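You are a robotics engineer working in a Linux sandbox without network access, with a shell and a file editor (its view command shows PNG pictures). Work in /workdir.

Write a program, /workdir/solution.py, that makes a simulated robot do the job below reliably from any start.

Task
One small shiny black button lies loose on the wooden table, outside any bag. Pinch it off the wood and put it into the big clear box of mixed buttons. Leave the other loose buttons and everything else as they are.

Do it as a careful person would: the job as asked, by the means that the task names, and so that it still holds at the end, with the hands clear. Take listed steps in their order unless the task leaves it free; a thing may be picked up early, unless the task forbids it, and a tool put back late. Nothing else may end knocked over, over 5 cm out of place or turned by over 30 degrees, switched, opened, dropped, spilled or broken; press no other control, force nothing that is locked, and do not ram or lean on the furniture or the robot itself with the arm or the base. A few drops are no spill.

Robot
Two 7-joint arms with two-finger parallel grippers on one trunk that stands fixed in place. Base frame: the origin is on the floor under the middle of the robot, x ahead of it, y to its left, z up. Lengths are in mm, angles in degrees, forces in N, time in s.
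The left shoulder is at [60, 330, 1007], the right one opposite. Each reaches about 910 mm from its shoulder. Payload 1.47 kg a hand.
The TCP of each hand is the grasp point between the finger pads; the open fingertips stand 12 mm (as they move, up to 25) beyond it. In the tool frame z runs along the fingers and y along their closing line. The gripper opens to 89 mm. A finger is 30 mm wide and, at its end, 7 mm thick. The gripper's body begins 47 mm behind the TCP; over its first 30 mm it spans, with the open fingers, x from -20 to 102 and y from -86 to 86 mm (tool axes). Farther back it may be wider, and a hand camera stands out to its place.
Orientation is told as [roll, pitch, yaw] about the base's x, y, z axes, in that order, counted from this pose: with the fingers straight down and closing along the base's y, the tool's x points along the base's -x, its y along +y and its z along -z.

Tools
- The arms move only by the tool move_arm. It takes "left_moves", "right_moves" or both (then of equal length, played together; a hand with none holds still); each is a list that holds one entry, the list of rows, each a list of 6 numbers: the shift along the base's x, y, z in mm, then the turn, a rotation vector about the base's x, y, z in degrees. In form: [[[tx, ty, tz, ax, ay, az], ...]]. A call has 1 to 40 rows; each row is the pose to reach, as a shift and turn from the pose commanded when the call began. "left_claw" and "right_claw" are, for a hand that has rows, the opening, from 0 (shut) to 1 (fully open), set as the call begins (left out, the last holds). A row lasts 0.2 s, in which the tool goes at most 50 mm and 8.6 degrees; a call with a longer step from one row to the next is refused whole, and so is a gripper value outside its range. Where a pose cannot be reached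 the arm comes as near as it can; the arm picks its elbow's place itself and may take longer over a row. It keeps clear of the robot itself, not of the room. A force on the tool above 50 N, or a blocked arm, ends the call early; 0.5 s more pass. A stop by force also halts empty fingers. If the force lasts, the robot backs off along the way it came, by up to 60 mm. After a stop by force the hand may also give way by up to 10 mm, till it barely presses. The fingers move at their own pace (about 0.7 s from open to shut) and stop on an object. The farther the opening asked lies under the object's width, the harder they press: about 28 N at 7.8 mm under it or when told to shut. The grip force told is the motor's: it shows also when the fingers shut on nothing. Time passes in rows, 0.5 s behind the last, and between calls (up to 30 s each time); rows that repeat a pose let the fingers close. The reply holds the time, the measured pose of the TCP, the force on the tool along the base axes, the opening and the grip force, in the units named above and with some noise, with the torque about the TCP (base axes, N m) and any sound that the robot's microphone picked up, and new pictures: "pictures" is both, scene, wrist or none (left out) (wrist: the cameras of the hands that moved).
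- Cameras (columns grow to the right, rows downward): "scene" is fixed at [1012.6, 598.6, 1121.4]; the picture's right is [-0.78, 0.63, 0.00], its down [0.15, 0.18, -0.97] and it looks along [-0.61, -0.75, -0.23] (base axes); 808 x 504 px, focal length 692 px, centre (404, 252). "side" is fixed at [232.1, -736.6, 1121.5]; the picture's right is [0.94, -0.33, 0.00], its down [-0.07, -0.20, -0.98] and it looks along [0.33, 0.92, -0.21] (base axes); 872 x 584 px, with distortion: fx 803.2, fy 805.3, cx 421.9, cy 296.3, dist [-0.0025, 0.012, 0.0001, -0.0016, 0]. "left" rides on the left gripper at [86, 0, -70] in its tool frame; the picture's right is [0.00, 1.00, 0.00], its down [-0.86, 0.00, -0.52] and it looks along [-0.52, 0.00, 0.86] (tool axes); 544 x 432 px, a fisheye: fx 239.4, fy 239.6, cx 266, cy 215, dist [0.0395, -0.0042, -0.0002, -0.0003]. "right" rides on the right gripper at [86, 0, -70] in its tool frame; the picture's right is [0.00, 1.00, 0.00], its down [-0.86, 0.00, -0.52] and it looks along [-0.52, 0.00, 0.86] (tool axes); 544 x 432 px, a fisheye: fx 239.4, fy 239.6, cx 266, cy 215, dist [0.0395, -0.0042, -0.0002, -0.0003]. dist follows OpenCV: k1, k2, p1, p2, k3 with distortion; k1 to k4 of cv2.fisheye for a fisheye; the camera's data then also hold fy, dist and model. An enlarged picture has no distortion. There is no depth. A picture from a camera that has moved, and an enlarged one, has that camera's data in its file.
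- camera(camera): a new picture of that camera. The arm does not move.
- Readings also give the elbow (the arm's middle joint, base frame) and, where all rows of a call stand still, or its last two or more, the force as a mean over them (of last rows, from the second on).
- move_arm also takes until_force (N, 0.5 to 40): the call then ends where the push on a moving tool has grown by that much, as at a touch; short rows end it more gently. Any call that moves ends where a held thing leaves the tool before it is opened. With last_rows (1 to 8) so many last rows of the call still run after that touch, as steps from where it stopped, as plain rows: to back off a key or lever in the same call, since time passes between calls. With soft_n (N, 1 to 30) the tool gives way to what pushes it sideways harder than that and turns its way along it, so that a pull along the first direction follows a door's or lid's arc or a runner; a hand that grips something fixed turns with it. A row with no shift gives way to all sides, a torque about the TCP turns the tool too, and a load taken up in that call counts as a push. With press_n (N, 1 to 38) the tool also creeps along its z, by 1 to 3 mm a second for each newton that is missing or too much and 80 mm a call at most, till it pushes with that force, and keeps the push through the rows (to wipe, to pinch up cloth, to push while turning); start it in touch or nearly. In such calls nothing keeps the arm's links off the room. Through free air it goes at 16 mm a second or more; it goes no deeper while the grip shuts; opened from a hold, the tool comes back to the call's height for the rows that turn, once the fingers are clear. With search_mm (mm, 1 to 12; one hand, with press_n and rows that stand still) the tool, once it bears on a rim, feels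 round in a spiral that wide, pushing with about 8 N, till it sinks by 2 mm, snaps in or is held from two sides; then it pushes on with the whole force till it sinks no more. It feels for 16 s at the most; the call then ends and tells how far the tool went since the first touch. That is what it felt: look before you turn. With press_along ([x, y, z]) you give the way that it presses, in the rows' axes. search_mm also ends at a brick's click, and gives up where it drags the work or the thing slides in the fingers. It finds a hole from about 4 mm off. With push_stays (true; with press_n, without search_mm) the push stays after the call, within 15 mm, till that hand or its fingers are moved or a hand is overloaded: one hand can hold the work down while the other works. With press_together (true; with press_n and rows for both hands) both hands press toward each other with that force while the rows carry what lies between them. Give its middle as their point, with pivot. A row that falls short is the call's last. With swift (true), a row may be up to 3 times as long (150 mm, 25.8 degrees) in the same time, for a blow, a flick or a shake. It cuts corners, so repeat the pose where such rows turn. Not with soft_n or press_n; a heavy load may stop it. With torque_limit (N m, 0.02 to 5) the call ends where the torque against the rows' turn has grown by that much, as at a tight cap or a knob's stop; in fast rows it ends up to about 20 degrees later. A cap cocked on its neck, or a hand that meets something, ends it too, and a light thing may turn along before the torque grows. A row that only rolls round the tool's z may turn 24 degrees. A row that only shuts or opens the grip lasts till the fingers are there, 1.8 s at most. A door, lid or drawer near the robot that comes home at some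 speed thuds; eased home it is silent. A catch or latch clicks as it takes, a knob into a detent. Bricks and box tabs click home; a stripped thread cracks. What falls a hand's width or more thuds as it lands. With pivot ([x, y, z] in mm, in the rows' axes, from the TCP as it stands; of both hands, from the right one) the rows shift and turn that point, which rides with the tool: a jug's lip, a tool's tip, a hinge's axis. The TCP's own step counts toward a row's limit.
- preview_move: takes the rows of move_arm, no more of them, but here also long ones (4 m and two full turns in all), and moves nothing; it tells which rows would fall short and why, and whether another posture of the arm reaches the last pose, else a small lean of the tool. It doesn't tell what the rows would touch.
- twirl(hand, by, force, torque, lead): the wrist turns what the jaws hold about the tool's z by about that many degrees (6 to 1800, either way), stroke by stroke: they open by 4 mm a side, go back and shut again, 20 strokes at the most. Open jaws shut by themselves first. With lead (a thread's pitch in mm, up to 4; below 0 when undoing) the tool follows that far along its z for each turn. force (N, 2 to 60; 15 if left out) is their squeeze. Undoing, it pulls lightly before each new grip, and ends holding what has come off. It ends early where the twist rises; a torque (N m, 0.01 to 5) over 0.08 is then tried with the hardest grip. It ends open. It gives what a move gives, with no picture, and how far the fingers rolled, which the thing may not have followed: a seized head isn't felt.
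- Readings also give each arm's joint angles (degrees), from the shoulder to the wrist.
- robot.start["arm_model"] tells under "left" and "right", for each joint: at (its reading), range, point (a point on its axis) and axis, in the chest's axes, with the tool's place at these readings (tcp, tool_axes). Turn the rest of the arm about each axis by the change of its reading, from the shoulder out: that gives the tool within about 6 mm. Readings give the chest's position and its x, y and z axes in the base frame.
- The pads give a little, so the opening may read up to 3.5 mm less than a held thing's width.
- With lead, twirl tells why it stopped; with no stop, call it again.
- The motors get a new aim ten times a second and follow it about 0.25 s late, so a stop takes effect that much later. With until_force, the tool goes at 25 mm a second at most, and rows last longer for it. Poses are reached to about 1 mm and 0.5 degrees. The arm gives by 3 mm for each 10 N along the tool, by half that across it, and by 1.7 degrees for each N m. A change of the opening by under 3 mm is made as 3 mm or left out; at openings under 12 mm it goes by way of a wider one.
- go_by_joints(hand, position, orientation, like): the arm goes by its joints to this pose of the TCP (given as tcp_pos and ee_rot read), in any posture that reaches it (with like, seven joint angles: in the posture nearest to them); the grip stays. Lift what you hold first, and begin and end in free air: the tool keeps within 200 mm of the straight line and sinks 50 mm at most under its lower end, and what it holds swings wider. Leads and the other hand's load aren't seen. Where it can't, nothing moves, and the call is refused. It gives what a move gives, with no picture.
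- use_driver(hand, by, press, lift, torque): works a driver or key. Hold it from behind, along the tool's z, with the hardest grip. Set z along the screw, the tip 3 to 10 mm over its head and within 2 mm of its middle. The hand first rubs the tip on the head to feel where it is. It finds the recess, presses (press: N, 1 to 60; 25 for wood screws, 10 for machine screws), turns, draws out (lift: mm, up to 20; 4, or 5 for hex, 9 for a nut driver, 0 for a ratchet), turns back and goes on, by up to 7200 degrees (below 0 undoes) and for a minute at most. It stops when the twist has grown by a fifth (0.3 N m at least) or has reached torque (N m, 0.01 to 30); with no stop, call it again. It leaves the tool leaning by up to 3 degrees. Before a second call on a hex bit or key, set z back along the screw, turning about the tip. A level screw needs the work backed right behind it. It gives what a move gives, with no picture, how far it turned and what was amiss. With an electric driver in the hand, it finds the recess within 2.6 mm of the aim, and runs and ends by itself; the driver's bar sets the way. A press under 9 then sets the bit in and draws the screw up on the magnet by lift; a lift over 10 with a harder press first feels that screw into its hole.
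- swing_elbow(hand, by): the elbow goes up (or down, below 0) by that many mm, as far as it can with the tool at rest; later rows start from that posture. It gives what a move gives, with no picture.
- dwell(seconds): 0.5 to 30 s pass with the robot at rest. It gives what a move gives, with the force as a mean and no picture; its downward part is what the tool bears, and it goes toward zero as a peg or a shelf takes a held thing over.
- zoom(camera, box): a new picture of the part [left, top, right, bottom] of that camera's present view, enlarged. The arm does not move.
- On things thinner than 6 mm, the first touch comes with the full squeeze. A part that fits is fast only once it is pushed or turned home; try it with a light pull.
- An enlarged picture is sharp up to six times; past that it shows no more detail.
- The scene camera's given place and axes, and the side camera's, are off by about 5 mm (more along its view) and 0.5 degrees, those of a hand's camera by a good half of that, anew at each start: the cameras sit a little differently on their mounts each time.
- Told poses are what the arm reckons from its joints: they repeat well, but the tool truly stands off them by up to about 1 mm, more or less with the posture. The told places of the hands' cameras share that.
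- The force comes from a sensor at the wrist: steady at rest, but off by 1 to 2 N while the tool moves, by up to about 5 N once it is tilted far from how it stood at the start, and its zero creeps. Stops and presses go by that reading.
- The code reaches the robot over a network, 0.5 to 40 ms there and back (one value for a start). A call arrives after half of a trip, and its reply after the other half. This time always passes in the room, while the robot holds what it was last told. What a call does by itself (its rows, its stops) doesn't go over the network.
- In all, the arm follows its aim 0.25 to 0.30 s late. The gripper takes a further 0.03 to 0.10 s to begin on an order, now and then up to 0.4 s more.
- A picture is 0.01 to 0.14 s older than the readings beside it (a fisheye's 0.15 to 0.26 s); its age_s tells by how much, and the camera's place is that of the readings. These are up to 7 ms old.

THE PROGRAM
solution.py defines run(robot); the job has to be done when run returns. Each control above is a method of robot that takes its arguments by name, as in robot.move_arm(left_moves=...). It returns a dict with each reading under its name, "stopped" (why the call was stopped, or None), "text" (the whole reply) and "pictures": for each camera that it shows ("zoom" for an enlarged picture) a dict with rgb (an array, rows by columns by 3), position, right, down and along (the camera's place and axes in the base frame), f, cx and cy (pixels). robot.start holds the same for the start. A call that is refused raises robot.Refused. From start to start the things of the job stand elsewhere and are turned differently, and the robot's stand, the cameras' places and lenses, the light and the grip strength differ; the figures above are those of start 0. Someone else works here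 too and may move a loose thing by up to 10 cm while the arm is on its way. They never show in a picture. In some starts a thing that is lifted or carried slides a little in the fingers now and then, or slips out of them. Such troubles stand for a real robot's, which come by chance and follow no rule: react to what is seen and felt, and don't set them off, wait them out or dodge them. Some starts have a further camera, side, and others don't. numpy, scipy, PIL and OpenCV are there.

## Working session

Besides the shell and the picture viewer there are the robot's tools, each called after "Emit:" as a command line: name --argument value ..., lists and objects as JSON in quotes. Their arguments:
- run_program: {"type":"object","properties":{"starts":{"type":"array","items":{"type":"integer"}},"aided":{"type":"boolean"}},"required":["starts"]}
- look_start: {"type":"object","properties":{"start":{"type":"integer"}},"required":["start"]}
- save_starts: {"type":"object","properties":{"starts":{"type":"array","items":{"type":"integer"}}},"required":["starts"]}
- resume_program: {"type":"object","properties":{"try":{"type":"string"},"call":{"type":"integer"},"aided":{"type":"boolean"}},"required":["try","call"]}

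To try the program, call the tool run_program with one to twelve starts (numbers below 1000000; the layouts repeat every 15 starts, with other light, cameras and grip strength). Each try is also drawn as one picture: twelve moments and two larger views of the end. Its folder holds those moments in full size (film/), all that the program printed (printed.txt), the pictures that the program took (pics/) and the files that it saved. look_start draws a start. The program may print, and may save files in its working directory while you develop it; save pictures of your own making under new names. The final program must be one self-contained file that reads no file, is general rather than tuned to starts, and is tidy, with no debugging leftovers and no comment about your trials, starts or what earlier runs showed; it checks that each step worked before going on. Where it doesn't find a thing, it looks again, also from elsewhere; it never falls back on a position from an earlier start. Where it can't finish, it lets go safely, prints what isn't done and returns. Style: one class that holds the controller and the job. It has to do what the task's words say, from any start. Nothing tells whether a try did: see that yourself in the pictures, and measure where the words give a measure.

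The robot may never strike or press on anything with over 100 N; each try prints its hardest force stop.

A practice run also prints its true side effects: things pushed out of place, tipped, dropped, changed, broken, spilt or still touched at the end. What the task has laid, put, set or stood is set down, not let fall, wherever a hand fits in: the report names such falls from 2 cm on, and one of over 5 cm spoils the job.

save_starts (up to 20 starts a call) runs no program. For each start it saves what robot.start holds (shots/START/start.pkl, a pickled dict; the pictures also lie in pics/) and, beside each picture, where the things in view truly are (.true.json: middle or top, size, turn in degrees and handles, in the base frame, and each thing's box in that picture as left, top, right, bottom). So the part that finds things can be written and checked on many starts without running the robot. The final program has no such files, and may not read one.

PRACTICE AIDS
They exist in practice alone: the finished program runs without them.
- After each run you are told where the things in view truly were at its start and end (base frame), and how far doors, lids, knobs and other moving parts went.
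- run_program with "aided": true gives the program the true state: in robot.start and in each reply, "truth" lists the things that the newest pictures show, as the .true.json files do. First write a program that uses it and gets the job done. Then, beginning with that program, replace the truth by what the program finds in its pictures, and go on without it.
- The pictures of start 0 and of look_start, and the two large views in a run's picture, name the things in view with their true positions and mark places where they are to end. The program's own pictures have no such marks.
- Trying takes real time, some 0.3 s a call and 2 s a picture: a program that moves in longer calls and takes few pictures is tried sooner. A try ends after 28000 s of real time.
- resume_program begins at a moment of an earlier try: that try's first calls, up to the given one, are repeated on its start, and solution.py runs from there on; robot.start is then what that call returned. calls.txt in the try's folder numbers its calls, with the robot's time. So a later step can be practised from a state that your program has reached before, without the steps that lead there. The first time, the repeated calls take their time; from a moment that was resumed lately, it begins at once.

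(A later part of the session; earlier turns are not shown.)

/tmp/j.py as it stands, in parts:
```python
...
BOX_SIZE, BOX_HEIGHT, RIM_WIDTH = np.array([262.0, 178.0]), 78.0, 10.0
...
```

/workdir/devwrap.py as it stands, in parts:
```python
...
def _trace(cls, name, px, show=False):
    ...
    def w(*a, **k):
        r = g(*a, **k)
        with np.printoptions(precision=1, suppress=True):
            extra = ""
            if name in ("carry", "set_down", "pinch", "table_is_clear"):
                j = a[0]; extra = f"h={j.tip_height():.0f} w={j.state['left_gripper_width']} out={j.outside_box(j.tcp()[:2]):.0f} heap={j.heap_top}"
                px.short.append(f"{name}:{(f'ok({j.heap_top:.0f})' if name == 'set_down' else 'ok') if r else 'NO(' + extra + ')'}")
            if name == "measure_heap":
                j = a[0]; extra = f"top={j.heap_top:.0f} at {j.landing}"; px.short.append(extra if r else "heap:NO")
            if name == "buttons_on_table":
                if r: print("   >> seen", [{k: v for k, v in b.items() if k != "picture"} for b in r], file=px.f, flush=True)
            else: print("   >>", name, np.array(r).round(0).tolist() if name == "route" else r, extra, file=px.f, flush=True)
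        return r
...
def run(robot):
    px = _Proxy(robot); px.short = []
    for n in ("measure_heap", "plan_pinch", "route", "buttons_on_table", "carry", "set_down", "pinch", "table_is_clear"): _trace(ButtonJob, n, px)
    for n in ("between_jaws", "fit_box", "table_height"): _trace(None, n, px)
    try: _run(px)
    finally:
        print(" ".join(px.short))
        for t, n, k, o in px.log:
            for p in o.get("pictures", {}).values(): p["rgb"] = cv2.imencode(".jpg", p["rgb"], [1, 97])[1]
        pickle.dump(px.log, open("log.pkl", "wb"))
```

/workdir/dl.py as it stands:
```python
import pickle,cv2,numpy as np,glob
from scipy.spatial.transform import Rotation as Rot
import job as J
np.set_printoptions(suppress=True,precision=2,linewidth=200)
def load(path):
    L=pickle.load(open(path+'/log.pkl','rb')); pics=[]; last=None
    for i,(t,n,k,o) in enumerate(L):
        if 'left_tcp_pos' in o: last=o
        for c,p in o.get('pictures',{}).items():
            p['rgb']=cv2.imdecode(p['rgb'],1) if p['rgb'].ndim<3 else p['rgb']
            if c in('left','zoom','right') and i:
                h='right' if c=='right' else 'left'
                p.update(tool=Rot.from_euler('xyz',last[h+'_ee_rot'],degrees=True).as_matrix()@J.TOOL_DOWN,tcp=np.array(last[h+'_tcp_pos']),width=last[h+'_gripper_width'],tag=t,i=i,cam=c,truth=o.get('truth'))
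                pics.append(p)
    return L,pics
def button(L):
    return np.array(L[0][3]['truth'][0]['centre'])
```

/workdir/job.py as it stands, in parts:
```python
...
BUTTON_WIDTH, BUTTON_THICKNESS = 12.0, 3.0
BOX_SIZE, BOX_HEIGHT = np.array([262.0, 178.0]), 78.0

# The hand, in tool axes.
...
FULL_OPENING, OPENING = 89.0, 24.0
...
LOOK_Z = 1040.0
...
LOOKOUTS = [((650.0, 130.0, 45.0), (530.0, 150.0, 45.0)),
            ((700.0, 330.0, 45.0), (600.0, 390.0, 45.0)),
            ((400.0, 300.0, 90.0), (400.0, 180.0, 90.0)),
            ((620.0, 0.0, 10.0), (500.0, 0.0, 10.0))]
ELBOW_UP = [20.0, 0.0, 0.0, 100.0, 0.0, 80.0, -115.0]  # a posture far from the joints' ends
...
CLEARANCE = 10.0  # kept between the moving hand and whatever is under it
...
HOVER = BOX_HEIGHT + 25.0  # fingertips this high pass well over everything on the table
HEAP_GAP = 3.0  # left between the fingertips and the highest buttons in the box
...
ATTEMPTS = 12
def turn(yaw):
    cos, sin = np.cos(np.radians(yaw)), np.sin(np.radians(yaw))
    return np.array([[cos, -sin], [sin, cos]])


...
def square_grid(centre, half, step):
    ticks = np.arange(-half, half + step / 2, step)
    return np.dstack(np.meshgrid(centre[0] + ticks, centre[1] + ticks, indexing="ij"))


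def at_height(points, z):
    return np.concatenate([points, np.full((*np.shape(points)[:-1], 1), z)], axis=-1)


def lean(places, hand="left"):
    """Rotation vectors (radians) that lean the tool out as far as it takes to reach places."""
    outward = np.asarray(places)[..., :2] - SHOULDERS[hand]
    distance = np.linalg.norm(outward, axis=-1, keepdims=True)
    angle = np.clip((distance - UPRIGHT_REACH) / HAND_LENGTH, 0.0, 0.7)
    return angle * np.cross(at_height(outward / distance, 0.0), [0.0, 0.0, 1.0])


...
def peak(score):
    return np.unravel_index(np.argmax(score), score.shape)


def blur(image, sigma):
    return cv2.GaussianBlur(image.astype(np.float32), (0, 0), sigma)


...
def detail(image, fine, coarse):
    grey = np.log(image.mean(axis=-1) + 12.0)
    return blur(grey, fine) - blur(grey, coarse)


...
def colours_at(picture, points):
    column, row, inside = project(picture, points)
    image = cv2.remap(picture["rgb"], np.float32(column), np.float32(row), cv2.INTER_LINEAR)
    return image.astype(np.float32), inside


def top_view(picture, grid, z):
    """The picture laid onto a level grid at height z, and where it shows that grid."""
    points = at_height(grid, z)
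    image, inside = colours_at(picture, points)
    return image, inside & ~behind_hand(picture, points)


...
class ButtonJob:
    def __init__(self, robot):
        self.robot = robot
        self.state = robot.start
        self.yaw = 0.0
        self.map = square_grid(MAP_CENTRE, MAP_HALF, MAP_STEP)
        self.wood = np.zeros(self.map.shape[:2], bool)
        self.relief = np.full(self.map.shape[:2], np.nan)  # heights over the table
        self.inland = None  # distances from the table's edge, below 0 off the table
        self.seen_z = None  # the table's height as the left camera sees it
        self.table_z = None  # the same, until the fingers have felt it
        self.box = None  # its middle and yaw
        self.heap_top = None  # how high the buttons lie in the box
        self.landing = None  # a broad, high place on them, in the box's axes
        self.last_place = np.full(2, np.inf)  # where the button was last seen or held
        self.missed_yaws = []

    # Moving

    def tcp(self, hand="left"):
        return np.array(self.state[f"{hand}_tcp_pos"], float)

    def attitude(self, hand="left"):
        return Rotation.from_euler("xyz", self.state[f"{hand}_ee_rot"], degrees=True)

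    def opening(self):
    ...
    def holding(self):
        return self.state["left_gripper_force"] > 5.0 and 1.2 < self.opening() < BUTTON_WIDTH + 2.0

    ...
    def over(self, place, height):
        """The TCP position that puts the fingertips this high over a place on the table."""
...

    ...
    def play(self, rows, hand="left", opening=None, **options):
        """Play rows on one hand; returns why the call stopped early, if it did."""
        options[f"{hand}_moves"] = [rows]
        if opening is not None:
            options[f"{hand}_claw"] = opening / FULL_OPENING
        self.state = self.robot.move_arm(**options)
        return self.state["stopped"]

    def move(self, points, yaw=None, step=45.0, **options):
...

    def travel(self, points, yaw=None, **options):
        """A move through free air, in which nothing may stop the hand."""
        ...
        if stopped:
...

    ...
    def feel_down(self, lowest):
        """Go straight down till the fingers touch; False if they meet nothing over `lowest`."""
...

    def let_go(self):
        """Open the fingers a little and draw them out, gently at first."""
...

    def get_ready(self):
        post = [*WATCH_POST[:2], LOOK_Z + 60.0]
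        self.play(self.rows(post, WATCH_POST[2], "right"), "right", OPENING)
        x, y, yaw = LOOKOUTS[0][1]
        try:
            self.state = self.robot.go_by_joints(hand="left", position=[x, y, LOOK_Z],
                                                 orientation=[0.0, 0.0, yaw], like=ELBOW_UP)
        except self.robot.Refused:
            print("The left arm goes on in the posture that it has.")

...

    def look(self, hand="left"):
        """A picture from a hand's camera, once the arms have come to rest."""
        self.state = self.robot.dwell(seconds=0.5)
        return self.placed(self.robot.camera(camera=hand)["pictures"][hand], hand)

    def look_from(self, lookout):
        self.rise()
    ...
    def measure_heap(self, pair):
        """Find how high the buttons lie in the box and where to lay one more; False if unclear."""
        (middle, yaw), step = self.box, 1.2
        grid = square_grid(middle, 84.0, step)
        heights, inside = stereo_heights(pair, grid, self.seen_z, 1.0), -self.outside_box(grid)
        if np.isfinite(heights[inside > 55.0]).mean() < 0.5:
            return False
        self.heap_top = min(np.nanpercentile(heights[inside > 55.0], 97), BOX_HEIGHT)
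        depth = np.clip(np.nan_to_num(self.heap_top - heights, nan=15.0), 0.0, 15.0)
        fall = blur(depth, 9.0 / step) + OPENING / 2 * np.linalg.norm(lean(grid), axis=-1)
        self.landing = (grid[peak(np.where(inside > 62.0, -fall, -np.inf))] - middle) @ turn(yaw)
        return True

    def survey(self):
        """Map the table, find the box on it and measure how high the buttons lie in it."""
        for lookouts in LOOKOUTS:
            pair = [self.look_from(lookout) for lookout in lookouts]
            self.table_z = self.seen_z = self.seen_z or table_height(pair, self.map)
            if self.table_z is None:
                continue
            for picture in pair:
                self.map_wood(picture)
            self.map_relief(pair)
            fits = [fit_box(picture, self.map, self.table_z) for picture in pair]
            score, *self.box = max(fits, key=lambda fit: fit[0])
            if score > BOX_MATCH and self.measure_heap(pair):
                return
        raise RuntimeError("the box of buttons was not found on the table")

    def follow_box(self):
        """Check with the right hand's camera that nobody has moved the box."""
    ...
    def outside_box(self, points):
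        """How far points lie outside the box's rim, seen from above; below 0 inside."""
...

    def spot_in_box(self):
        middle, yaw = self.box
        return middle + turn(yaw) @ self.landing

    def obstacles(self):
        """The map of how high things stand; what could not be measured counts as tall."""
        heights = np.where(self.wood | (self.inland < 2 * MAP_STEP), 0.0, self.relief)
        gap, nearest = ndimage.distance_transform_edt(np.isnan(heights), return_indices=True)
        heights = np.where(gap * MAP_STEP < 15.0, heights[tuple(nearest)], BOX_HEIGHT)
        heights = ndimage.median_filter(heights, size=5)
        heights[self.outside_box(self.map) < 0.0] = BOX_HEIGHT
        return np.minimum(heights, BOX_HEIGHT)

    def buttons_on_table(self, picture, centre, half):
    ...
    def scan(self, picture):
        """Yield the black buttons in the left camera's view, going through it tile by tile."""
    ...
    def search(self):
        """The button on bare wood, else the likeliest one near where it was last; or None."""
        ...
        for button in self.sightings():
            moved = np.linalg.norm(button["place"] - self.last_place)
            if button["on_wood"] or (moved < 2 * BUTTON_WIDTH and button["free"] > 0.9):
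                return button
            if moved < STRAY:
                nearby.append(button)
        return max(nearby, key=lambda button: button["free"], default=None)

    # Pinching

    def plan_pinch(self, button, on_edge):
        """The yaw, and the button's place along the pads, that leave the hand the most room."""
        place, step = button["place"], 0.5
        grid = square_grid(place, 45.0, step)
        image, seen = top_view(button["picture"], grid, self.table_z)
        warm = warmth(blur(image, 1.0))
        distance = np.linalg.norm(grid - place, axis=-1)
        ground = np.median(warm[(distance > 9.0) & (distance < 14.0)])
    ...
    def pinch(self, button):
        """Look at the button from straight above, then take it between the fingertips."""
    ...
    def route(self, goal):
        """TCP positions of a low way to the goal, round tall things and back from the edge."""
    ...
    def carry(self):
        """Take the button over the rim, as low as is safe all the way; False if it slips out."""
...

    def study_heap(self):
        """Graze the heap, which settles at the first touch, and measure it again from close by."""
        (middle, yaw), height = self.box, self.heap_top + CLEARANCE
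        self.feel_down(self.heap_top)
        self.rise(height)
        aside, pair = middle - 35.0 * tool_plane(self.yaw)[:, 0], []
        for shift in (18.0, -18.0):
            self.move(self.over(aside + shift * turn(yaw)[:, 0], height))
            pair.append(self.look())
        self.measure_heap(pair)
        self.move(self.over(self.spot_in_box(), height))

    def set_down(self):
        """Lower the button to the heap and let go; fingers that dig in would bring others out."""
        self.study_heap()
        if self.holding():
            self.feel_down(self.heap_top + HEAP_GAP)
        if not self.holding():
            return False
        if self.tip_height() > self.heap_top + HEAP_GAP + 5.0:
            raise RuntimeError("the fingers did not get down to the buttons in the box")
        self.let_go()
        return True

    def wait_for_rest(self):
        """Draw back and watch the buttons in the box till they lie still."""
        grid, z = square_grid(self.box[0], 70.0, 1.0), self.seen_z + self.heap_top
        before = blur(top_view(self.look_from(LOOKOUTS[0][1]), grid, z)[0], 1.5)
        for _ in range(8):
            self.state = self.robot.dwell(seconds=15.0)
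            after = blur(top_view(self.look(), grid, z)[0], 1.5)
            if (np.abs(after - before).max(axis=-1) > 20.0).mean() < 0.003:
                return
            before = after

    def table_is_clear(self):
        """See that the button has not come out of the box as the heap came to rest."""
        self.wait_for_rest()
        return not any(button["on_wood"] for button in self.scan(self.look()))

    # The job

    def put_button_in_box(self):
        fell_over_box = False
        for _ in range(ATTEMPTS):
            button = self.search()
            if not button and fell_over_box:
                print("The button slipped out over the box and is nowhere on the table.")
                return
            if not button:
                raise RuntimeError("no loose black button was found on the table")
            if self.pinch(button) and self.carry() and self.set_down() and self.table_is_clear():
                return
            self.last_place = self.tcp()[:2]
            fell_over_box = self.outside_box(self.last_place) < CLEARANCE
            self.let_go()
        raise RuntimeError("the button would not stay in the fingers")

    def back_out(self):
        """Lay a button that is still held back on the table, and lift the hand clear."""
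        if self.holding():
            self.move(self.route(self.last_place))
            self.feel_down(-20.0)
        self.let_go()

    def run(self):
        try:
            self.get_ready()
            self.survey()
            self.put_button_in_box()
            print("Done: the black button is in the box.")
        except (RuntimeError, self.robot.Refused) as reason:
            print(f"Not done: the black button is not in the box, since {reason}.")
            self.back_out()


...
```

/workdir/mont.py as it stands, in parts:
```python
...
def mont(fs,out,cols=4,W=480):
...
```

```bash
cd /workdir; cp job.py job_v3.py; python3 - <<'EOF'
s=open('job.py').read()
def rep(a,b):
    global s
    assert s.count(a)==1,(s.count(a),a)
    s=s.replace(a,b)
rep('''        self.box = None  # its middle and yaw
''','''        self.box = None  # its middle and yaw
        self.lookouts = None  # the pair of places from which it was found
''')
rep('''        self.missed_yaws = []

    # Moving

''','''        self.missed_yaws = []
        self.thud = False  # whether something was heard to fall since the last pinch began

    # Moving

    def take(self, reply):
        self.state = reply
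        self.thud = self.thud or "thud" in (reply.get("heard") or "")

''')
rep('''        self.state = self.robot.move_arm(**options)
''','''        self.take(self.robot.move_arm(**options))
''')
rep('''            self.state = self.robot.go_by_joints(hand="left", position=[x, y, LOOK_Z],
                                                 orientation=[0.0, 0.0, yaw], like=ELBOW_UP)
''','''            self.take(self.robot.go_by_joints(hand="left", position=[x, y, LOOK_Z],
                                              orientation=[0.0, 0.0, yaw], like=ELBOW_UP))
''')
rep('''    def look(self, hand="left"):
        """A picture from a hand's camera, once the arms have come to rest."""
        self.state = self.robot.dwell(seconds=0.5)
''','''    def look(self, hand="left", after=0.5):
        """A picture from a hand's camera, once the arms have rested for so many seconds."""
        self.take(self.robot.dwell(seconds=after))
''')
rep('''        for lookouts in LOOKOUTS:
            pair = [self.look_from(lookout) for lookout in lookouts]
            self.table_z''','''        for self.lookouts in LOOKOUTS:
            pair = [self.look_from(lookout) for lookout in self.lookouts]
            self.table_z''')
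a=s.index('    def study_heap(self):'); b=s.index('    def set_down(self):')
s=s[:a]+s[b:]
rep('''        self.study_heap()
        if self.holding():
            self.feel_down(self.heap_top + HEAP_GAP)
''','''        self.feel_down(self.heap_top + HEAP_GAP)
''')
a=s.index('    def wait_for_rest(self):'); b=s.index('    def back_out(self):')
s=s[:a]+'''    def table_is_clear(self):
        """See that the button has not come out of the box as the heap came to rest."""
        picture = self.wait_for_rest()
        return not self.thud and not any(button["on_wood"] for button in self.scan(picture))

    # The job

    def put_button_in_box(self):
        over_box = False
        for _ in range(ATTEMPTS):
            button = self.search()
            if not button and self.thud:
                raise RuntimeError("it was heard to fall and was not found again")
            if not button and over_box:
                print("The button slipped out over the box and is nowhere on the table.")
                return
            if not button:
                raise RuntimeError("no loose black button was found on the table")
            self.thud = False
            if self.pinch(button) and self.carry() and self.set_down() and self.table_is_clear():
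                return
            self.last_place = self.tcp()[:2]
            over_box = self.outside_box(self.last_place) < CLEARANCE
            self.let_go()
            if over_box:
                self.wait_for_rest()
        raise RuntimeError("the button would not stay in the fingers")

'''+s[b:]
rep('''    # Pinching
''','''    # The heap in the box

    def stirred(self, before, after):
        """The part of the heap that looks different in two pictures from one place."""
        grid, z = square_grid(self.box[0], 70.0, 1.0), self.seen_z + self.heap_top
        (first, seen), (second, _) = top_view(before, grid, z), top_view(after, grid, z)
        return (np.abs(blur(first - second, 1.5)).max(axis=-1) > 20.0)[seen].mean()

    def wait_for_rest(self):
        """Draw back and watch the heap till it lies still; returns the last picture."""
        picture = self.look_from(self.lookouts[1])
        for _ in range(8):
            before, picture = picture, self.look(after=15.0)
            if self.stirred(before, picture) < 0.003:
                break
        return picture

    def settle_heap(self):
        """Graze the heap and measure it again: as it slumps, it would throw a loose button out."""
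        self.follow_box()
        above = self.over(self.spot_in_box(), HOVER)
        self.travel(above, opening=0.0)
        before = self.look()
        for height in self.heap_top + np.arange(9.0, -16.0, -3.0):
            touched = self.feel_down(height)
            self.move(above)
            if touched or self.stirred(before, self.look()) > 0.15:
                break
        self.measure_heap([self.wait_for_rest(), self.look_from(self.lookouts[0])])

    # Pinching
''')
rep('''            self.survey()
''','''            self.survey()
            self.settle_heap()
''')
open('job.py','w').write(s)
d=open('devwrap.py').read()
d=d.replace('''            if name == "measure_heap":''','''            if name == "stirred": px.short.append(f"{r:.3f}")
            if name == "measure_heap":''').replace('for n in ("measure_heap",','for n in ("stirred", "measure_heap",')
open('devwrap.py','w').write(d)
EOF
cat job.py devwrap.py > solution.py; python3 -c "import solution"; sed -n '/# Carrying/,$p' job.py | tail -75
```

```text
                          needed[(way > stop - stride / 2) & (way < stop + stride)].max())
                for stop in stops]

    def carry(self):
        """Take the button over the rim, as low as is safe all the way; False if it slips out."""
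        self.follow_box()
        for _ in range(3):
            self.move(self.route(self.spot_in_box()))
            if self.holding():
                self.follow_box()
            if not self.holding():
                return False
            if self.outside_box(self.tcp()[:2]) < -40.0:
                return True
        raise RuntimeError("the hand did not get over the box")

    def set_down(self):
        """Lower the button to the heap and let go; fingers that dig in would bring others out."""
        self.feel_down(self.heap_top + HEAP_GAP)
        if not self.holding():
            return False
        if self.tip_height() > self.heap_top + HEAP_GAP + 5.0:
            raise RuntimeError("the fingers did not get down to the buttons in the box")
        self.let_go()
        return True

    def table_is_clear(self):
        """See that the button has not come out of the box as the heap came to rest."""
        picture = self.wait_for_rest()
        return not self.thud and not any(button["on_wood"] for button in self.scan(picture))

    # The job

    def put_button_in_box(self):
        over_box = False
        for _ in range(ATTEMPTS):
            button = self.search()
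            if not button and self.thud:
                raise RuntimeError("it was heard to fall and was not found again")
            if not button and over_box:
                print("The button slipped out over the box and is nowhere on the table.")
                return
            if not button:
                raise RuntimeError("no loose black button was found on the table")
            self.thud = False
            if self.pinch(button) and self.carry() and self.set_down() and self.table_is_clear():
                return
            self.last_place = self.tcp()[:2]
            over_box = self.outside_box(self.last_place) < CLEARANCE
            self.let_go()
            if over_box:
                self.wait_for_rest()
        raise RuntimeError("the button would not stay in the fingers")

    def back_out(self):
        """Lay a button that is still held back on the table, and lift the hand clear."""
        if self.holding():
            self.move(self.route(self.last_place))
            self.feel_down(-20.0)
        self.let_go()

    def run(self):
        try:
            self.get_ready()
            self.survey()
            self.settle_heap()
            self.put_button_in_box()
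            print("Done: the black button is in the box.")
        except (RuntimeError, self.robot.Refused) as reason:
            print(f"Not done: the black button is not in the box, since {reason}.")
            self.back_out()


def run(robot):
    ButtonJob(robot).run()
```

```bash
cd /workdir; python3 - <<'EOF'
s=open('job.py').read()
s=s.replace('''        self.measure_heap([self.wait_for_rest(), self.look_from(self.lookouts[0])])
''','''        self.wait_for_rest()
        self.measure_heap([self.look_from(lookout) for lookout in self.lookouts])
''')
open('job.py','w').write(s)
EOF
cat job.py devwrap.py > solution.py; python3 -c "import solution"
```

```text
(no output)
```

Emit:
run_program --starts '[29,30,35,4,37,13]' --aided true

```text
start 29: the program ran to its end; ended at 167 s after 77 calls; force stops 0; side effects: small button was let fall 3 cm into its place; picture: runs/026_start29/film.png
truly, at the start (base frame, mm): small button middle [421.0, 186.0, 741.0], turned -65.0 degrees; button box middle [722.0, -71.0, 779.0], turned -44.0 degrees; baseball cap middle [578.0, 316.0, 768.0]; large button middle [608.0, 43.0, 742.0], turned 52.0 degrees; large button middle [625.0, 71.0, 742.0], turned 12.0 degrees; zip bag middle [581.0, 124.0, 740.0]; large button middle [652.0, 87.0, 742.0], turned -28.0 degrees; small button middle [692.0, 108.0, 741.0], turned 79.0 degrees
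truly, at the end (base frame, mm): small button middle [735.0, -75.0, 787.0], turned -66.0 degrees; button box middle [722.0, -71.0, 779.0], turned -44.0 degrees; zip bag middle [581.0, 124.0, 740.0]; baseball cap middle [578.0, 316.0, 768.0]; large button middle [625.0, 71.0, 742.0], turned 12.0 degrees; large button middle [608.0, 43.0, 742.0], turned 52.0 degrees; large button middle [652.0, 87.0, 742.0], turned -28.0 degrees; small button middle [692.0, 108.0, 741.0], turned 79.0 degrees; zip bag middle [720.0, 133.0, 741.0]; zip bag middle [752.0, 191.0, 740.0]; zip bag middle [752.0, 209.0, 741.0]; zip bag middle [776.0, 124.0, 743.0]; zip bag middle [784.0, 235.0, 742.0]; large button middle [778.0, 39.0, 742.0], turned 110.0 degrees; bag of large cream buttons middle [822.0, 83.0, 753.0], turned -45.0 degrees; bag of a few white buttons middle [803.0, 285.0, 743.0], turned -45.0 degrees
Done: the black button is in the box.
top=72 at [-31.  -26.6] 0.211 0.000 top=72 at [ 2.8 12.7] pinch:ok carry:ok set_down:ok(72) 0.017 0.078 0.657 0.006 0.001 table_is_clear:ok

start 30: the program ran to its end; ended at 137 s after 155 calls; force stops 0; side effects: small button was let fall 4 cm into its place; picture: runs/026_start30/film.png
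truly, at the start (base frame, mm): small button middle [443.0, 164.0, 741.0], turned 13.0 degrees; button box middle [652.0, -70.0, 779.0], turned -44.0 degrees; large button middle [538.0, 44.0, 742.0], turned 52.0 degrees; baseball cap middle [507.0, 317.0, 768.0]; large button middle [554.0, 71.0, 742.0], turned 12.0 degrees; large button middle [581.0, 87.0, 742.0], turned -28.0 degrees; zip bag middle [511.0, 124.0, 740.0]; small button middle [621.0, 109.0, 741.0], turned 79.0 degrees; large button middle [708.0, 40.0, 742.0], turned 110.0 degrees
truly, at the end (base frame, mm): small button middle [666.0, -78.0, 788.0], turned 88.0 degrees; button box middle [652.0, -70.0, 779.0], turned -44.0 degrees; large button middle [538.0, 44.0, 742.0], turned 52.0 degrees; large button middle [554.0, 71.0, 742.0], turned 12.0 degrees; large button middle [581.0, 87.0, 742.0], turned -28.0 degrees; zip bag middle [511.0, 124.0, 740.0]; small button middle [621.0, 109.0, 741.0], turned 79.0 degrees; zip bag middle [649.0, 133.0, 741.0]; large button middle [708.0, 40.0, 742.0], turned 110.0 degrees; zip bag middle [705.0, 124.0, 743.0]; bag of large cream buttons middle [751.0, 84.0, 753.0], turned -45.0 degrees; zip bag middle [681.0, 191.0, 740.0]; zip bag middle [681.0, 209.0, 741.0]; baseball cap middle [507.0, 317.0, 768.0]; bag of blue buttons middle [769.0, 117.0, 746.0], turned -45.0 degrees; bag of small yellow buttons middle [807.0, 39.0, 752.0], turned -45.0 degrees
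The button slipped out over the box and is nowhere on the table.
Done: the black button is in the box.
top=69 at [7.8 9.2] 0.011 0.349 0.000 top=70 at [ 7.8 10.9] pinch:ok carry:NO(h=84 w=0.0 out=-78 heap=70.0) 0.000

start 35: the program ran to its end; ended at 191 s after 106 calls; force stops 0; side effects: none; picture: runs/026_start35/film.png
truly, at the start (base frame, mm): small button middle [415.0, 275.0, 741.0], turned 134.0 degrees; button box middle [722.0, 0.0, 779.0], turned -44.0 degrees; baseball cap middle [577.0, 387.0, 768.0]; zip bag middle [581.0, 195.0, 740.0]; large button middle [625.0, 142.0, 742.0], turned 12.0 degrees; large button middle [652.0, 158.0, 742.0], turned -28.0 degrees; zip bag middle [752.0, 280.0, 741.0]; small button middle [692.0, 179.0, 741.0], turned 79.0 degrees; large button middle [608.0, 114.0, 742.0], turned 52.0 degrees; zip bag middle [720.0, 204.0, 741.0]; zip bag middle [752.0, 262.0, 740.0]; zip bag middle [783.0, 306.0, 742.0]; bag of a few white buttons middle [802.0, 356.0, 743.0], turned -45.0 degrees; zip bag middle [776.0, 195.0, 743.0]
truly, at the end (base frame, mm): small button middle [682.0, 7.0, 792.0], turned 113.0 degrees; button box middle [722.0, 0.0, 779.0], turned -44.0 degrees; zip bag middle [581.0, 195.0, 740.0]; large button middle [608.0, 114.0, 742.0], turned 52.0 degrees; large button middle [625.0, 142.0, 742.0], turned 12.0 degrees; large button middle [652.0, 158.0, 742.0], turned -28.0 degrees; small button middle [692.0, 179.0, 741.0], turned 79.0 degrees; baseball cap middle [577.0, 387.0, 768.0]; zip bag middle [720.0, 204.0, 741.0]; zip bag middle [776.0, 195.0, 743.0]; zip bag middle [752.0, 262.0, 740.0]; large button middle [778.0, 110.0, 742.0], turned 110.0 degrees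; zip bag middle [752.0, 280.0, 741.0]; bag of large cream buttons middle [822.0, 154.0, 753.0], turned -45.0 degrees; zip bag middle [783.0, 306.0, 742.0]; bag of blue buttons middle [839.0, 188.0, 746.0], turned -45.0 degrees
Done: the black button is in the box.
top=71 at [-29.3 -26.6] 0.013 0.022 0.706 0.624 0.790 0.210 0.000 top=71 at [-29.3 -26.6] pinch:ok carry:NO(h=8 w=0.0 out=127 heap=71.0) pinch:ok carry:ok set_down:ok(71) 0.002 table_is_clear:ok

start 4: the program ran to its end; ended at 208 s after 164 calls; force stops 0; side effects: small button was let fall 3 cm into its place; picture: runs/026_start4/film.png
truly, at the start (base frame, mm): small button middle [474.0, 209.0, 741.0], turned -42.0 degrees; button box middle [722.0, -71.0, 779.0], turned -44.0 degrees; large button middle [608.0, 43.0, 742.0], turned 52.0 degrees; large button middle [625.0, 71.0, 742.0], turned 12.0 degrees; baseball cap middle [578.0, 316.0, 768.0]; zip bag middle [581.0, 124.0, 740.0]; large button middle [652.0, 87.0, 742.0], turned -28.0 degrees; small button middle [692.0, 108.0, 741.0], turned 79.0 degrees
truly, at the end (base frame, mm): small button middle [680.0, -31.0, 783.0], turned -157.0 degrees; button box middle [722.0, -71.0, 779.0], turned -44.0 degrees; large button middle [608.0, 43.0, 742.0], turned 52.0 degrees; large button middle [625.0, 71.0, 742.0], turned 12.0 degrees; zip bag middle [581.0, 124.0, 740.0]; large button middle [652.0, 87.0, 742.0], turned -28.0 degrees; small button middle [692.0, 108.0, 741.0], turned 79.0 degrees; zip bag middle [720.0, 133.0, 741.0]; large button middle [778.0, 39.0, 742.0], turned 110.0 degrees; baseball cap middle [578.0, 316.0, 768.0]; zip bag middle [776.0, 124.0, 743.0]; bag of large cream buttons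 middle [822.0, 83.0, 753.0], turned -45.0 degrees; zip bag middle [752.0, 191.0, 740.0]; zip bag middle [752.0, 209.0, 741.0]
The button slipped out over the box and is nowhere on the table.
Done: the black button is in the box.
top=68 at [1.  9.3] 0.082 0.004 0.010 0.780 0.002 top=60 at [ -2.9 -19.5] pinch:ok carry:NO(h=84 w=0.0 out=-74 heap=60.0) 0.041 0.016 0.036 0.031 0.003

start 37: the program ran to its end; ended at 153 s after 75 calls; force stops 0; side effects: none; picture: runs/026_start37/film.png
truly, at the start (base frame, mm): small button middle [407.0, 206.0, 741.0], turned -171.0 degrees; button box middle [722.0, -71.0, 779.0], turned -44.0 degrees; baseball cap middle [578.0, 316.0, 768.0]
truly, at the end (base frame, mm): small button middle [736.0, -70.0, 799.0], turned -145.0 degrees; button box middle [722.0, -71.0, 779.0], turned -44.0 degrees; zip bag middle [581.0, 124.0, 740.0]; baseball cap middle [578.0, 316.0, 768.0]; large button middle [625.0, 71.0, 742.0], turned 12.0 degrees; large button middle [608.0, 43.0, 742.0], turned 52.0 degrees; large button middle [652.0, 87.0, 742.0], turned -28.0 degrees; small button middle [692.0, 108.0, 741.0], turned 79.0 degrees; zip bag middle [720.0, 133.0, 741.0]; zip bag middle [752.0, 191.0, 740.0]; zip bag middle [752.0, 209.0, 741.0]; zip bag middle [776.0, 124.0, 743.0]; zip bag middle [784.0, 235.0, 742.0]; large button middle [778.0, 39.0, 742.0], turned 110.0 degrees; bag of large cream buttons middle [822.0, 83.0, 753.0], turned -45.0 degrees; bag of a few white buttons middle [803.0, 285.0, 743.0], turned -45.0 degrees
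Done: the black button is in the box.
top=71 at [2.7 9.3] 0.647 0.000 top=71 at [1.  9.3] pinch:ok carry:ok set_down:ok(71) 0.033 0.404 0.008 0.001 table_is_clear:ok

start 13: the program ran to its end; ended at 193 s after 102 calls; force stops 0; side effects: none; picture: runs/026_start13/film.png
truly, at the start (base frame, mm): small button middle [401.0, 169.0, 741.0], turned -130.0 degrees; button box middle [687.0, -106.0, 779.0], turned -44.0 degrees; baseball cap middle [542.0, 281.0, 768.0]; zip bag middle [546.0, 89.0, 740.0]; large button middle [590.0, 36.0, 742.0], turned 12.0 degrees; large button middle [573.0, 8.0, 742.0], turned 52.0 degrees; large button middle [616.0, 52.0, 742.0], turned -28.0 degrees; small button middle [656.0, 73.0, 741.0], turned 79.0 degrees; zip bag middle [685.0, 98.0, 741.0]; zip bag middle [716.0, 174.0, 741.0]; zip bag middle [716.0, 156.0, 740.0]; zip bag middle [748.0, 200.0, 742.0]
truly, at the end (base frame, mm): small button middle [689.0, -84.0, 800.0], turned -102.0 degrees; button box middle [687.0, -106.0, 779.0], turned -44.0 degrees; baseball cap middle [542.0, 281.0, 768.0]; zip bag middle [546.0, 89.0, 740.0]; large button middle [590.0, 36.0, 742.0], turned 12.0 degrees; large button middle [616.0, 52.0, 742.0], turned -28.0 degrees; large button middle [573.0, 8.0, 742.0], turned 52.0 degrees; small button middle [656.0, 73.0, 741.0], turned 79.0 degrees; zip bag middle [685.0, 98.0, 741.0]; zip bag middle [716.0, 174.0, 741.0]; zip bag middle [716.0, 156.0, 740.0]; zip bag middle [741.0, 89.0, 743.0]; zip bag middle [748.0, 200.0, 742.0]; bag of a few white buttons middle [767.0, 250.0, 743.0], turned -45.0 degrees; large button middle [743.0, 4.0, 742.0], turned 110.0 degrees; bag of large cream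 buttons middle [787.0, 48.0, 753.0], turned -45.0 degrees
Done: the black button is in the box.
top=69 at [-29.3 -26.6] 0.030 0.012 0.006 0.012 0.004 0.007 0.026 0.002 0.636 0.000 top=62 at [-11.8   5.3] pinch:ok carry:ok set_down:ok(62) 0.015 0.010 0.009 0.002 table_is_clear:ok
```

```bash
cd /workdir; grep -v ">> seen" runs/026_start37/log.txt | sed -n 8,30p | cut -c1-170; cat > t31.py <<'EOF'
from dl import *; from mont import mont
import sys
ims=[]
for r in sys.argv[1:]:
    L,P=load('runs/'+r)
    box=np.array([t for t in L[0][3]['truth'] if t['name']=='button box'][0]['centre'])
    g=J.square_grid(box[:2],70,.33)
    sel=[p for p in P if p['cam']=='left' and p['tag'].endswith('settle_heap/look')]
    print(r,[ (p['i'],p['tcp'],p['age_s'] if 'age_s' in p else None) for p in sel])
    A=[J.colours_at(p,J.at_height(g,810.))[0] for p in (sel[0],sel[-1])]
    for a in A+[np.abs(A[0]-A[1])*3]:
        im=np.clip(a,0,255).astype(np.uint8)[::-1,::-1,::-1].copy()
        cv2.putText(im,f"{r}",(2,18),0,.6,(0,255,255),2); ims.append(im)
mont(ims,'v/m.png',3,400)
EOF
python3 t31.py 026_start37 026_start30 026_start13
```

```text
8 survey/look_from/look camera  None       [([407.0, 206.0, 741.0], 0)]
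   >> table_height 738.0 
   >> fit_box (np.float32(0.7656455), array([722., -68.]), -44) 
   >> fit_box (np.float32(0.72445035), array([722., -68.]), -44) 
   >> measure_heap True top=71 at [2.7 9.3]
9 settle_heap/follow_box/look dwell  18.7  [530.4, 149.7, 1039.0] 44.9 [0.2, 0.2, 0.0] 23.7 0.1 
10 settle_heap/follow_box/look camera  None       [([407.0, 206.0, 741.0], 0)]
   >> fit_box (np.float32(0.6961278), array([722., -62.]), -44) 
11 settle_heap/travel move_arm 8 22.1  [730.4, -62.7, 873.2] 45.5 [0.3, -0.2, 1.2] 0.0 20.9 
12 settle_heap/look dwell  23.1  [730.1, -62.9, 871.1] 45.5 [-0.7, -0.2, 0.3] 0.0 21.0 
13 settle_heap/look camera  None       [([407.0, 206.0, 741.0], 0)]
14 settle_heap/feel_down move_arm 6 25.7  [730.4, -63.2, 849.2] 46.0 [-0.6, 0.3, 0.2] 0.0 21.0 
15 settle_heap move_arm 1 26.6  [729.7, -62.8, 871.0] 45.6 [-0.6, 0.1, 1.0] 0.0 21.1 
16 settle_heap/look dwell  27.6  [730.0, -62.7, 871.2] 45.6 [-0.3, 0.1, 0.3] 0.0 21.0 
17 settle_heap/look camera  None       [([407.0, 206.0, 741.0], 0)]
   >> stirred 0.6473408335464076 
18 settle_heap/wait_for_rest/look_from/travel move_arm 8 29.8  [530.4, 149.9, 1039.4] 44.8 [-0.4, 0.7, 0.1] 24.1 0.1 
19 settle_heap/wait_for_rest/look_from/look dwell  30.8  [530.4, 149.9, 1039.4] 44.9 [0.0, 0.1, -0.3] 24.1 0.0 
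20 settle_heap/wait_for_rest/look_from/look camera  None       [([407.0, 206.0, 741.0], 0)]
21 settle_heap/wait_for_rest/look dwell  46.4  [530.4, 149.9, 1039.4] 44.9 [-0.1, 0.2, -0.2] 24.1 0.0 
22 settle_heap/wait_for_rest/look camera  None       [([407.0, 206.0, 741.0], 0)]
   >> stirred 5.02992807202857e-05 
23 settle_heap/look_from/travel move_arm 3 48.3  [649.6, 129.9, 1040.9] 44.9 [0.1, 0.3, -0.2] 24.1 0.0 
026_start37 [(13, array([730.1, -62.9, 871.1]), 0.202), (17, array([730. , -62.7, 871.2]), 0.204)]
026_start30 [(13, array([656.3, -67. , 874.7]), 0.206), (17, array([655.7, -67.3, 872.5]), 0.205), (21, array([656.6, -67. , 872.5]), 0.193)]
026_start13 [(13, array([ 641. , -102.2,  872.9]), 0.194), (17, array([ 640.3, -102.1,  869.4]), 0.186), (21, array([ 640. , -102.4,  869.1]), 0.178), (25, array([ 640.8, -102.2,  869.7]), 0.18), (29, array([ 640.6, -102.9,  871. ]), 0.179), (33, array([ 640.3, -102.7,  871.6]), 0.171), (37, array([ 640. , -102.6,  870.9]), 0.194), (41, array([ 640.1, -101.9,  868.2]), 0.17), (45, array([ 640.8, -102.3,  871.6]), 0.172), (49, array([ 640.8, -102.8,  871.4]), 0.197)]
```

View /workdir/v/m.png

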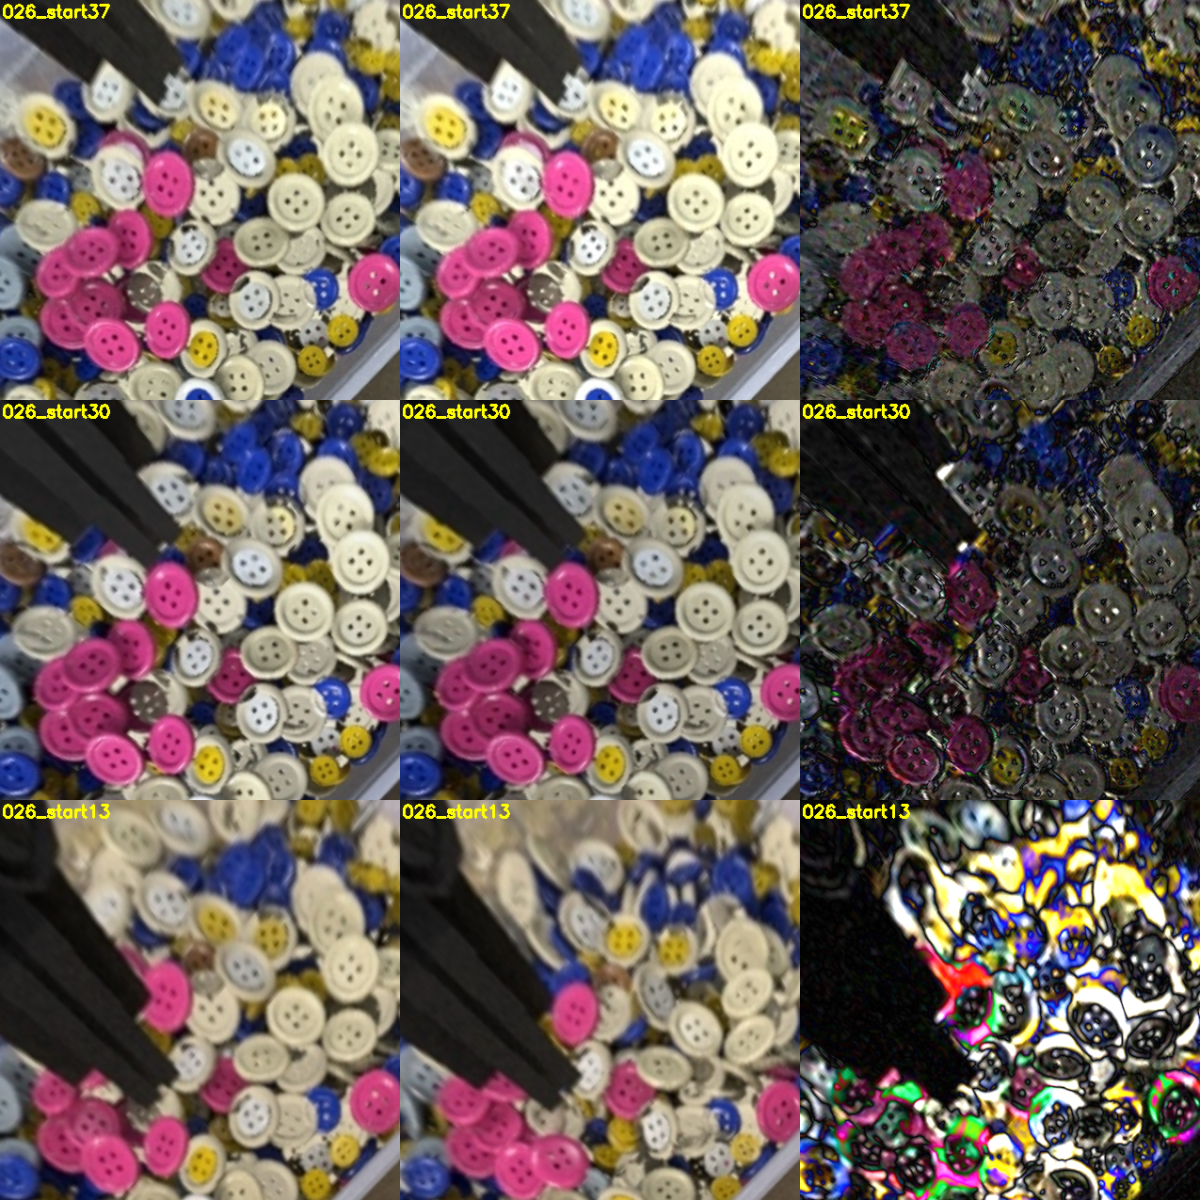

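```bash
cd /workdir; cat > t32.py <<'EOF'
from dl import *
import sys
def st(a,b,g,z):
    (f,seen),(s,_)=J.top_view(a,g,z),J.top_view(b,g,z)
    d=np.abs(J.detail(f,1.5,8)-J.detail(s,1.5,8))[seen]
    return "/".join(f"{(d>t).mean():.3f}" for t in (.08,.12))
for r in sys.argv[1:]:
    L,P=load('runs/'+r)
    box=np.array([t for t in L[0][3]['truth'] if t['name']=='button box'][0]['centre'])
    g=J.square_grid(box[:2],70,1.)
    sel=[p for p in P if p['cam']=='left' and p['tag'].endswith('settle_heap/look')]
    print(r,'graze',[st(sel[0],p,g,810.) for p in sel[1:]])
    sel=[p for p in P if p['cam']=='left' and 'wait_for_rest' in p['tag']]
    print('    rest',[st(a,b,g,805.) for a,b in zip(sel,sel[1:]) if b['i']-a['i']==2])
EOF
python3 t32.py 026_start29 026_start30 026_start35 026_start4 026_start37 026_start13; grep settle_heap/feel runs/026_start{13,4}/log.txt | cut -c1-200; grep table_height runs/026_*/log.txt
```

```text
026_start29 graze ['0.060/0.026']
    rest ['0.001/0.000', '0.012/0.002', '0.003/0.000', '0.021/0.008', '0.004/0.001', '0.001/0.000']
026_start30 graze ['0.099/0.038', '0.077/0.028']
    rest ['0.002/0.001', '0.007/0.002']
026_start35 graze ['0.067/0.017', '0.093/0.027', '0.111/0.038']
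    rest ['0.002/0.000', '0.000/0.000', '0.001/0.000', '0.000/0.000', '0.004/0.002']
026_start4 graze ['0.097/0.027', '0.052/0.011', '0.035/0.005', '0.640/0.519']
    rest ['0.001/0.000', '0.050/0.027', '0.017/0.004', '0.031/0.018', '0.013/0.009', '0.002/0.000']
026_start37 graze ['0.026/0.004']
    rest ['0.005/0.001', '0.010/0.002', '0.015/0.008', '0.007/0.002', '0.005/0.001']
026_start13 graze ['0.112/0.038', '0.095/0.032', '0.074/0.020', '0.065/0.018', '0.055/0.016', '0.064/0.018', '0.153/0.063', '0.031/0.007', '0.634/0.515']
    rest ['0.000/0.000', '0.016/0.011', '0.011/0.009', '0.012/0.009', '0.006/0.004']
runs/026_start13/log.txt:14 settle_heap/feel_down move_arm 7 26.4  [640.0, -102.5, 843.7] 44.9 [-0.1, 0.0, 0.2] 0.0 22.0 
runs/026_start13/log.txt:18 settle_heap/feel_down move_arm 7 31.7  [640.8, -102.9, 844.0] 45.0 [-0.1, -0.1, 0.0] 0.0 22.4 
runs/026_start13/log.txt:22 settle_heap/feel_down move_arm 8 37.3  [640.1, -102.9, 841.9] 45.0 [0.0, -0.1, -0.1] 0.0 22.6 
runs/026_start13/log.txt:26 settle_heap/feel_down move_arm 9 42.3  [640.1, -102.0, 836.3] 45.0 [0.1, -0.1, -0.2] 0.0 23.1 
runs/026_start13/log.txt:30 settle_heap/feel_down move_arm 10 47.5  [640.8, -103.4, 835.2] 45.0 [-0.1, -0.2, -0.2] 0.0 22.5 
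runs/026_start13/log.txt:34 settle_heap/feel_down move_arm 11 52.1  [640.4, -102.7, 830.2] 45.0 [0.1, 0.1, -0.2] 0.0 22.3 
runs/026_start13/log.txt:38 settle_heap/feel_down move_arm 11 56.8  [640.2, -102.9, 827.7] 45.0 [0.2, 0.3, -0.2] 0.0 22.5 
runs/026_start13/log.txt:42 settle_heap/feel_down move_arm 11 63.0  [640.2, -103.1, 826.9] 45.0 [-0.1, -0.1, -0.2] 0.0 22.6 
runs/026_start13/log.txt:46 settle_heap/feel_down move_arm 13 68.2  [640.4, -102.5, 821.2] 45.1 [0.0, 0.1, -0.1] 0.0 23.1 
runs/026_start4/log.txt:14 settle_heap/feel_down move_arm 7 23.4  [729.9, -62.5, 845.0] 45.7 [0.1, 0.1, 0.3] 0.0 20.3 
runs/026_start4/log.txt:18 settle_heap/feel_down move_arm 8 28.9  [729.1, -62.3, 842.7] 45.7 [-0.1, 0.2, 0.4] 0.0 20.1 
runs/026_start4/log.txt:22 settle_heap/feel_down move_arm 8 34.4  [729.0, -61.9, 841.2] 45.7 [0.3, 0.3, 0.3] 0.0 20.6 
runs/026_start4/log.txt:26 settle_heap/feel_down move_arm 9 39.4  [728.5, -61.5, 835.9] 45.7 [0.1, 0.2, 0.4] 0.0 20.4 
runs/026_start13/log.txt:   >> table_height 741.0 
runs/026_start29/log.txt:   >> table_height 747.0 
runs/026_start30/log.txt:   >> table_height 744.0 
runs/026_start35/log.txt:   >> table_height 744.0 
runs/026_start37/log.txt:   >> table_height 738.0 
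runs/026_start4/log.txt:   >> table_height 738.0 
```

```bash
cd /workdir; for r in 026_start30 026_start4 026_start35; do echo == $r; grep -E "carry|pinch/stay|set_down" runs/$r/log.txt | grep -v route | cut -c1-220; done
```

```text
== 026_start30
50 w/pinch/stay move_arm 1 72.8  [443.6, 165.6, 765.0] 45.0 [0.5, -0.9, 2.3] 23.6 0.1 
51 w/pinch/stay move_arm 4 74.3  [442.5, 165.5, 765.1] 45.0 [-0.6, -0.1, 2.8] 12.1 21.7 
52 w/carry/follow_box/look dwell  75.4  [442.5, 165.5, 765.1] 45.0 [-0.5, -0.2, 2.7] 12.1 21.7 
53 w/carry/follow_box/look camera  None       [([442.0, 164.0, 741.0], 1)]
54 w/carry move_arm 16 81.0 stopped in row 16 (left hand): the held thing left the tool; the commanded  [657.0, -65.5, 850.2] 45.0 [0.0, -0.2, 0.3] 0.0 18.3 
   >> carry False h=84 w=0.0 out=-78 heap=70.0
== 026_start4
58 w/pinch/stay move_arm 1 83.8  [469.3, 202.8, 765.2] 45.0 [-0.5, 0.6, 2.4] 24.0 0.5 
59 w/pinch/stay move_arm 4 85.5  [469.5, 202.9, 765.2] 45.1 [-1.0, 0.8, 5.1] 12.0 27.5 
60 w/carry/follow_box/look dwell  86.5  [469.5, 202.9, 765.2] 45.1 [-1.1, 0.7, 4.9] 12.0 28.1 
61 w/carry/follow_box/look camera  None       [([475.0, 208.0, 741.0], 0)]
62 w/carry move_arm 18 91.6 stopped in row 17 (left hand): the held thing left the tool; the commanded  [689.7, -57.3, 851.5] 45.2 [0.3, 0.3, 0.1] 0.0 22.9 
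   >> carry False h=84 w=0.0 out=-74 heap=60.0
== 026_start35
61 w/pinch/stay move_arm 1 127.8  [415.2, 275.8, 765.4] 45.1 [-0.6, 0.2, 2.8] 23.5 0.1 
62 w/pinch/stay move_arm 4 129.8  [415.6, 275.8, 765.6] 45.1 [0.1, 0.2, 3.2] 11.9 28.2 
63 w/carry/follow_box/look dwell  130.8  [415.6, 275.8, 765.6] 45.1 [0.0, 0.2, 3.4] 11.9 28.1 
64 w/carry/follow_box/look camera  None       [([415.0, 275.0, 742.0], 2)]
65 w/carry move_arm 19 134.2 stopped in row 9 (left hand): the held thing left the tool; the commanded p [536.9, 180.8, 774.0] 45.1 [-0.2, 0.1, -0.3] 0.0 22.4 
   >> carry False h=8 w=0.0 out=127 heap=71.0
86 w/pinch/stay move_arm 1 155.6  [517.4, 192.6, 765.4] 44.7 [-0.5, -0.2, 2.6] 23.5 0.1 
87 w/pinch/stay move_arm 4 157.3  [517.6, 192.3, 765.3] 45.2 [-1.4, 0.3, 5.0] 11.9 28.0 
88 w/carry/follow_box/look dwell  158.3  [517.7, 192.3, 765.3] 45.2 [-1.3, 0.2, 4.9] 11.9 27.4 
89 w/carry/follow_box/look camera  None       [([518.0, 193.0, 741.0], 0)]
90 w/carry move_arm 13 163.6  [681.3, 3.3, 849.9] 44.7 [0.0, -0.2, 0.2] 11.9 27.6 
91 w/carry/follow_box/look dwell  164.6  [681.2, 3.5, 849.8] 44.7 [0.2, -0.1, 0.0] 11.9 27.7 
92 w/carry/follow_box/look camera  None       [([681.0, 4.0, 826.0], 0)]
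   >> carry True h=84 w=11.9 out=-62 heap=71.0
93 w/set_down/feel_down move_arm 3 166.9  [681.3, 3.7, 839.0] 45.2 [0.4, 0.3, -0.1] 11.9 27.8 
94 w/set_down/let_go/stay move_arm 5 168.7  [681.5, 3.5, 839.5] 45.2 [0.4, 0.3, -0.4] 23.5 0.0 
95 w/set_down/let_go/rise move_arm 9 171.0  [681.3, 3.0, 862.7] 44.7 [0.0, -0.1, -0.3] 23.5 0.0 
96 w/set_down/let_go/rise move_arm 1 171.7  [681.0, 3.0, 867.8] 45.2 [0.2, 0.4, -0.6] 23.5 0.2 
   >> set_down True h=102 w=23.5 out=-62 heap=71.0
```

```bash
cd /workdir; python3 - <<'EOF'
s=open('job.py').read()
def rep(a,b):
    global s
    assert s.count(a)==1,(s.count(a),a)
    s=s.replace(a,b)
rep('''BOX_SIZE, BOX_HEIGHT = np.array([262.0, 178.0]), 78.0
''','''BOX_SIZE, BOX_HEIGHT, RIM_WIDTH = np.array([262.0, 178.0]), 78.0, 15.0
''')
rep('''        heights[self.outside_box(self.map) < 0.0] = BOX_HEIGHT
''','''        heights[self.outside_box(self.map) < 0.0] = BOX_HEIGHT
        heights[self.outside_box(self.map) < -RIM_WIDTH] = self.heap_top
''')
rep('''        self.landing = None  # a broad, high place on them, in the box's axes
''','''        self.summit = None  # their highest place, in the box's axes
        self.landing = None  # a broad, high place that the hand reaches well, in the same axes
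''')
rep('''        depth = np.clip(np.nan_to_num(self.heap_top - heights, nan=15.0), 0.0, 15.0)
        fall = blur(depth, 9.0 / step) + OPENING / 2 * np.linalg.norm(lean(grid), axis=-1)
        self.landing = (grid[peak(np.where(inside > 62.0, -fall, -np.inf))] - middle) @ turn(yaw)
''','''        depth = np.clip(np.nan_to_num(self.heap_top - heights, nan=15.0), 0.0, 15.0)
        depth = np.where(inside > 62.0, blur(depth, 9.0 / step), np.inf)
        fall = depth + OPENING / 2 * np.linalg.norm(lean(grid), axis=-1)
        self.summit = (grid[peak(-depth)] - middle) @ turn(yaw)
        self.landing = (grid[peak(-fall)] - middle) @ turn(yaw)
''')
rep('''    def spot_in_box(self):
        middle, yaw = self.box
        return middle + turn(yaw) @ self.landing
''','''    def in_box(self, spot):
        """The place on the table of a spot given in the box's axes."""
        middle, yaw = self.box
        return middle + turn(yaw) @ spot
''')
rep("self.over(self.spot_in_box(), HOVER)","self.over(self.in_box(self.summit), HOVER)")
rep("self.route(self.spot_in_box())","self.route(self.in_box(self.landing))")
rep('''        return (np.abs(blur(first - second, 1.5)).max(axis=-1) > 20.0)[seen].mean()
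''','''        return (np.abs(detail(first, 1.5, 8.0) - detail(second, 1.5, 8.0)) > 0.12)[seen].mean()
''')
rep("self.stirred(before, self.look()) > 0.15","self.stirred(before, self.look()) > 0.25")
open('job.py','w').write(s)
EOF
grep -n spot_in_box job.py; cat job.py devwrap.py > solution.py; python3 -c "import solution"
```

```text
(no output)
```

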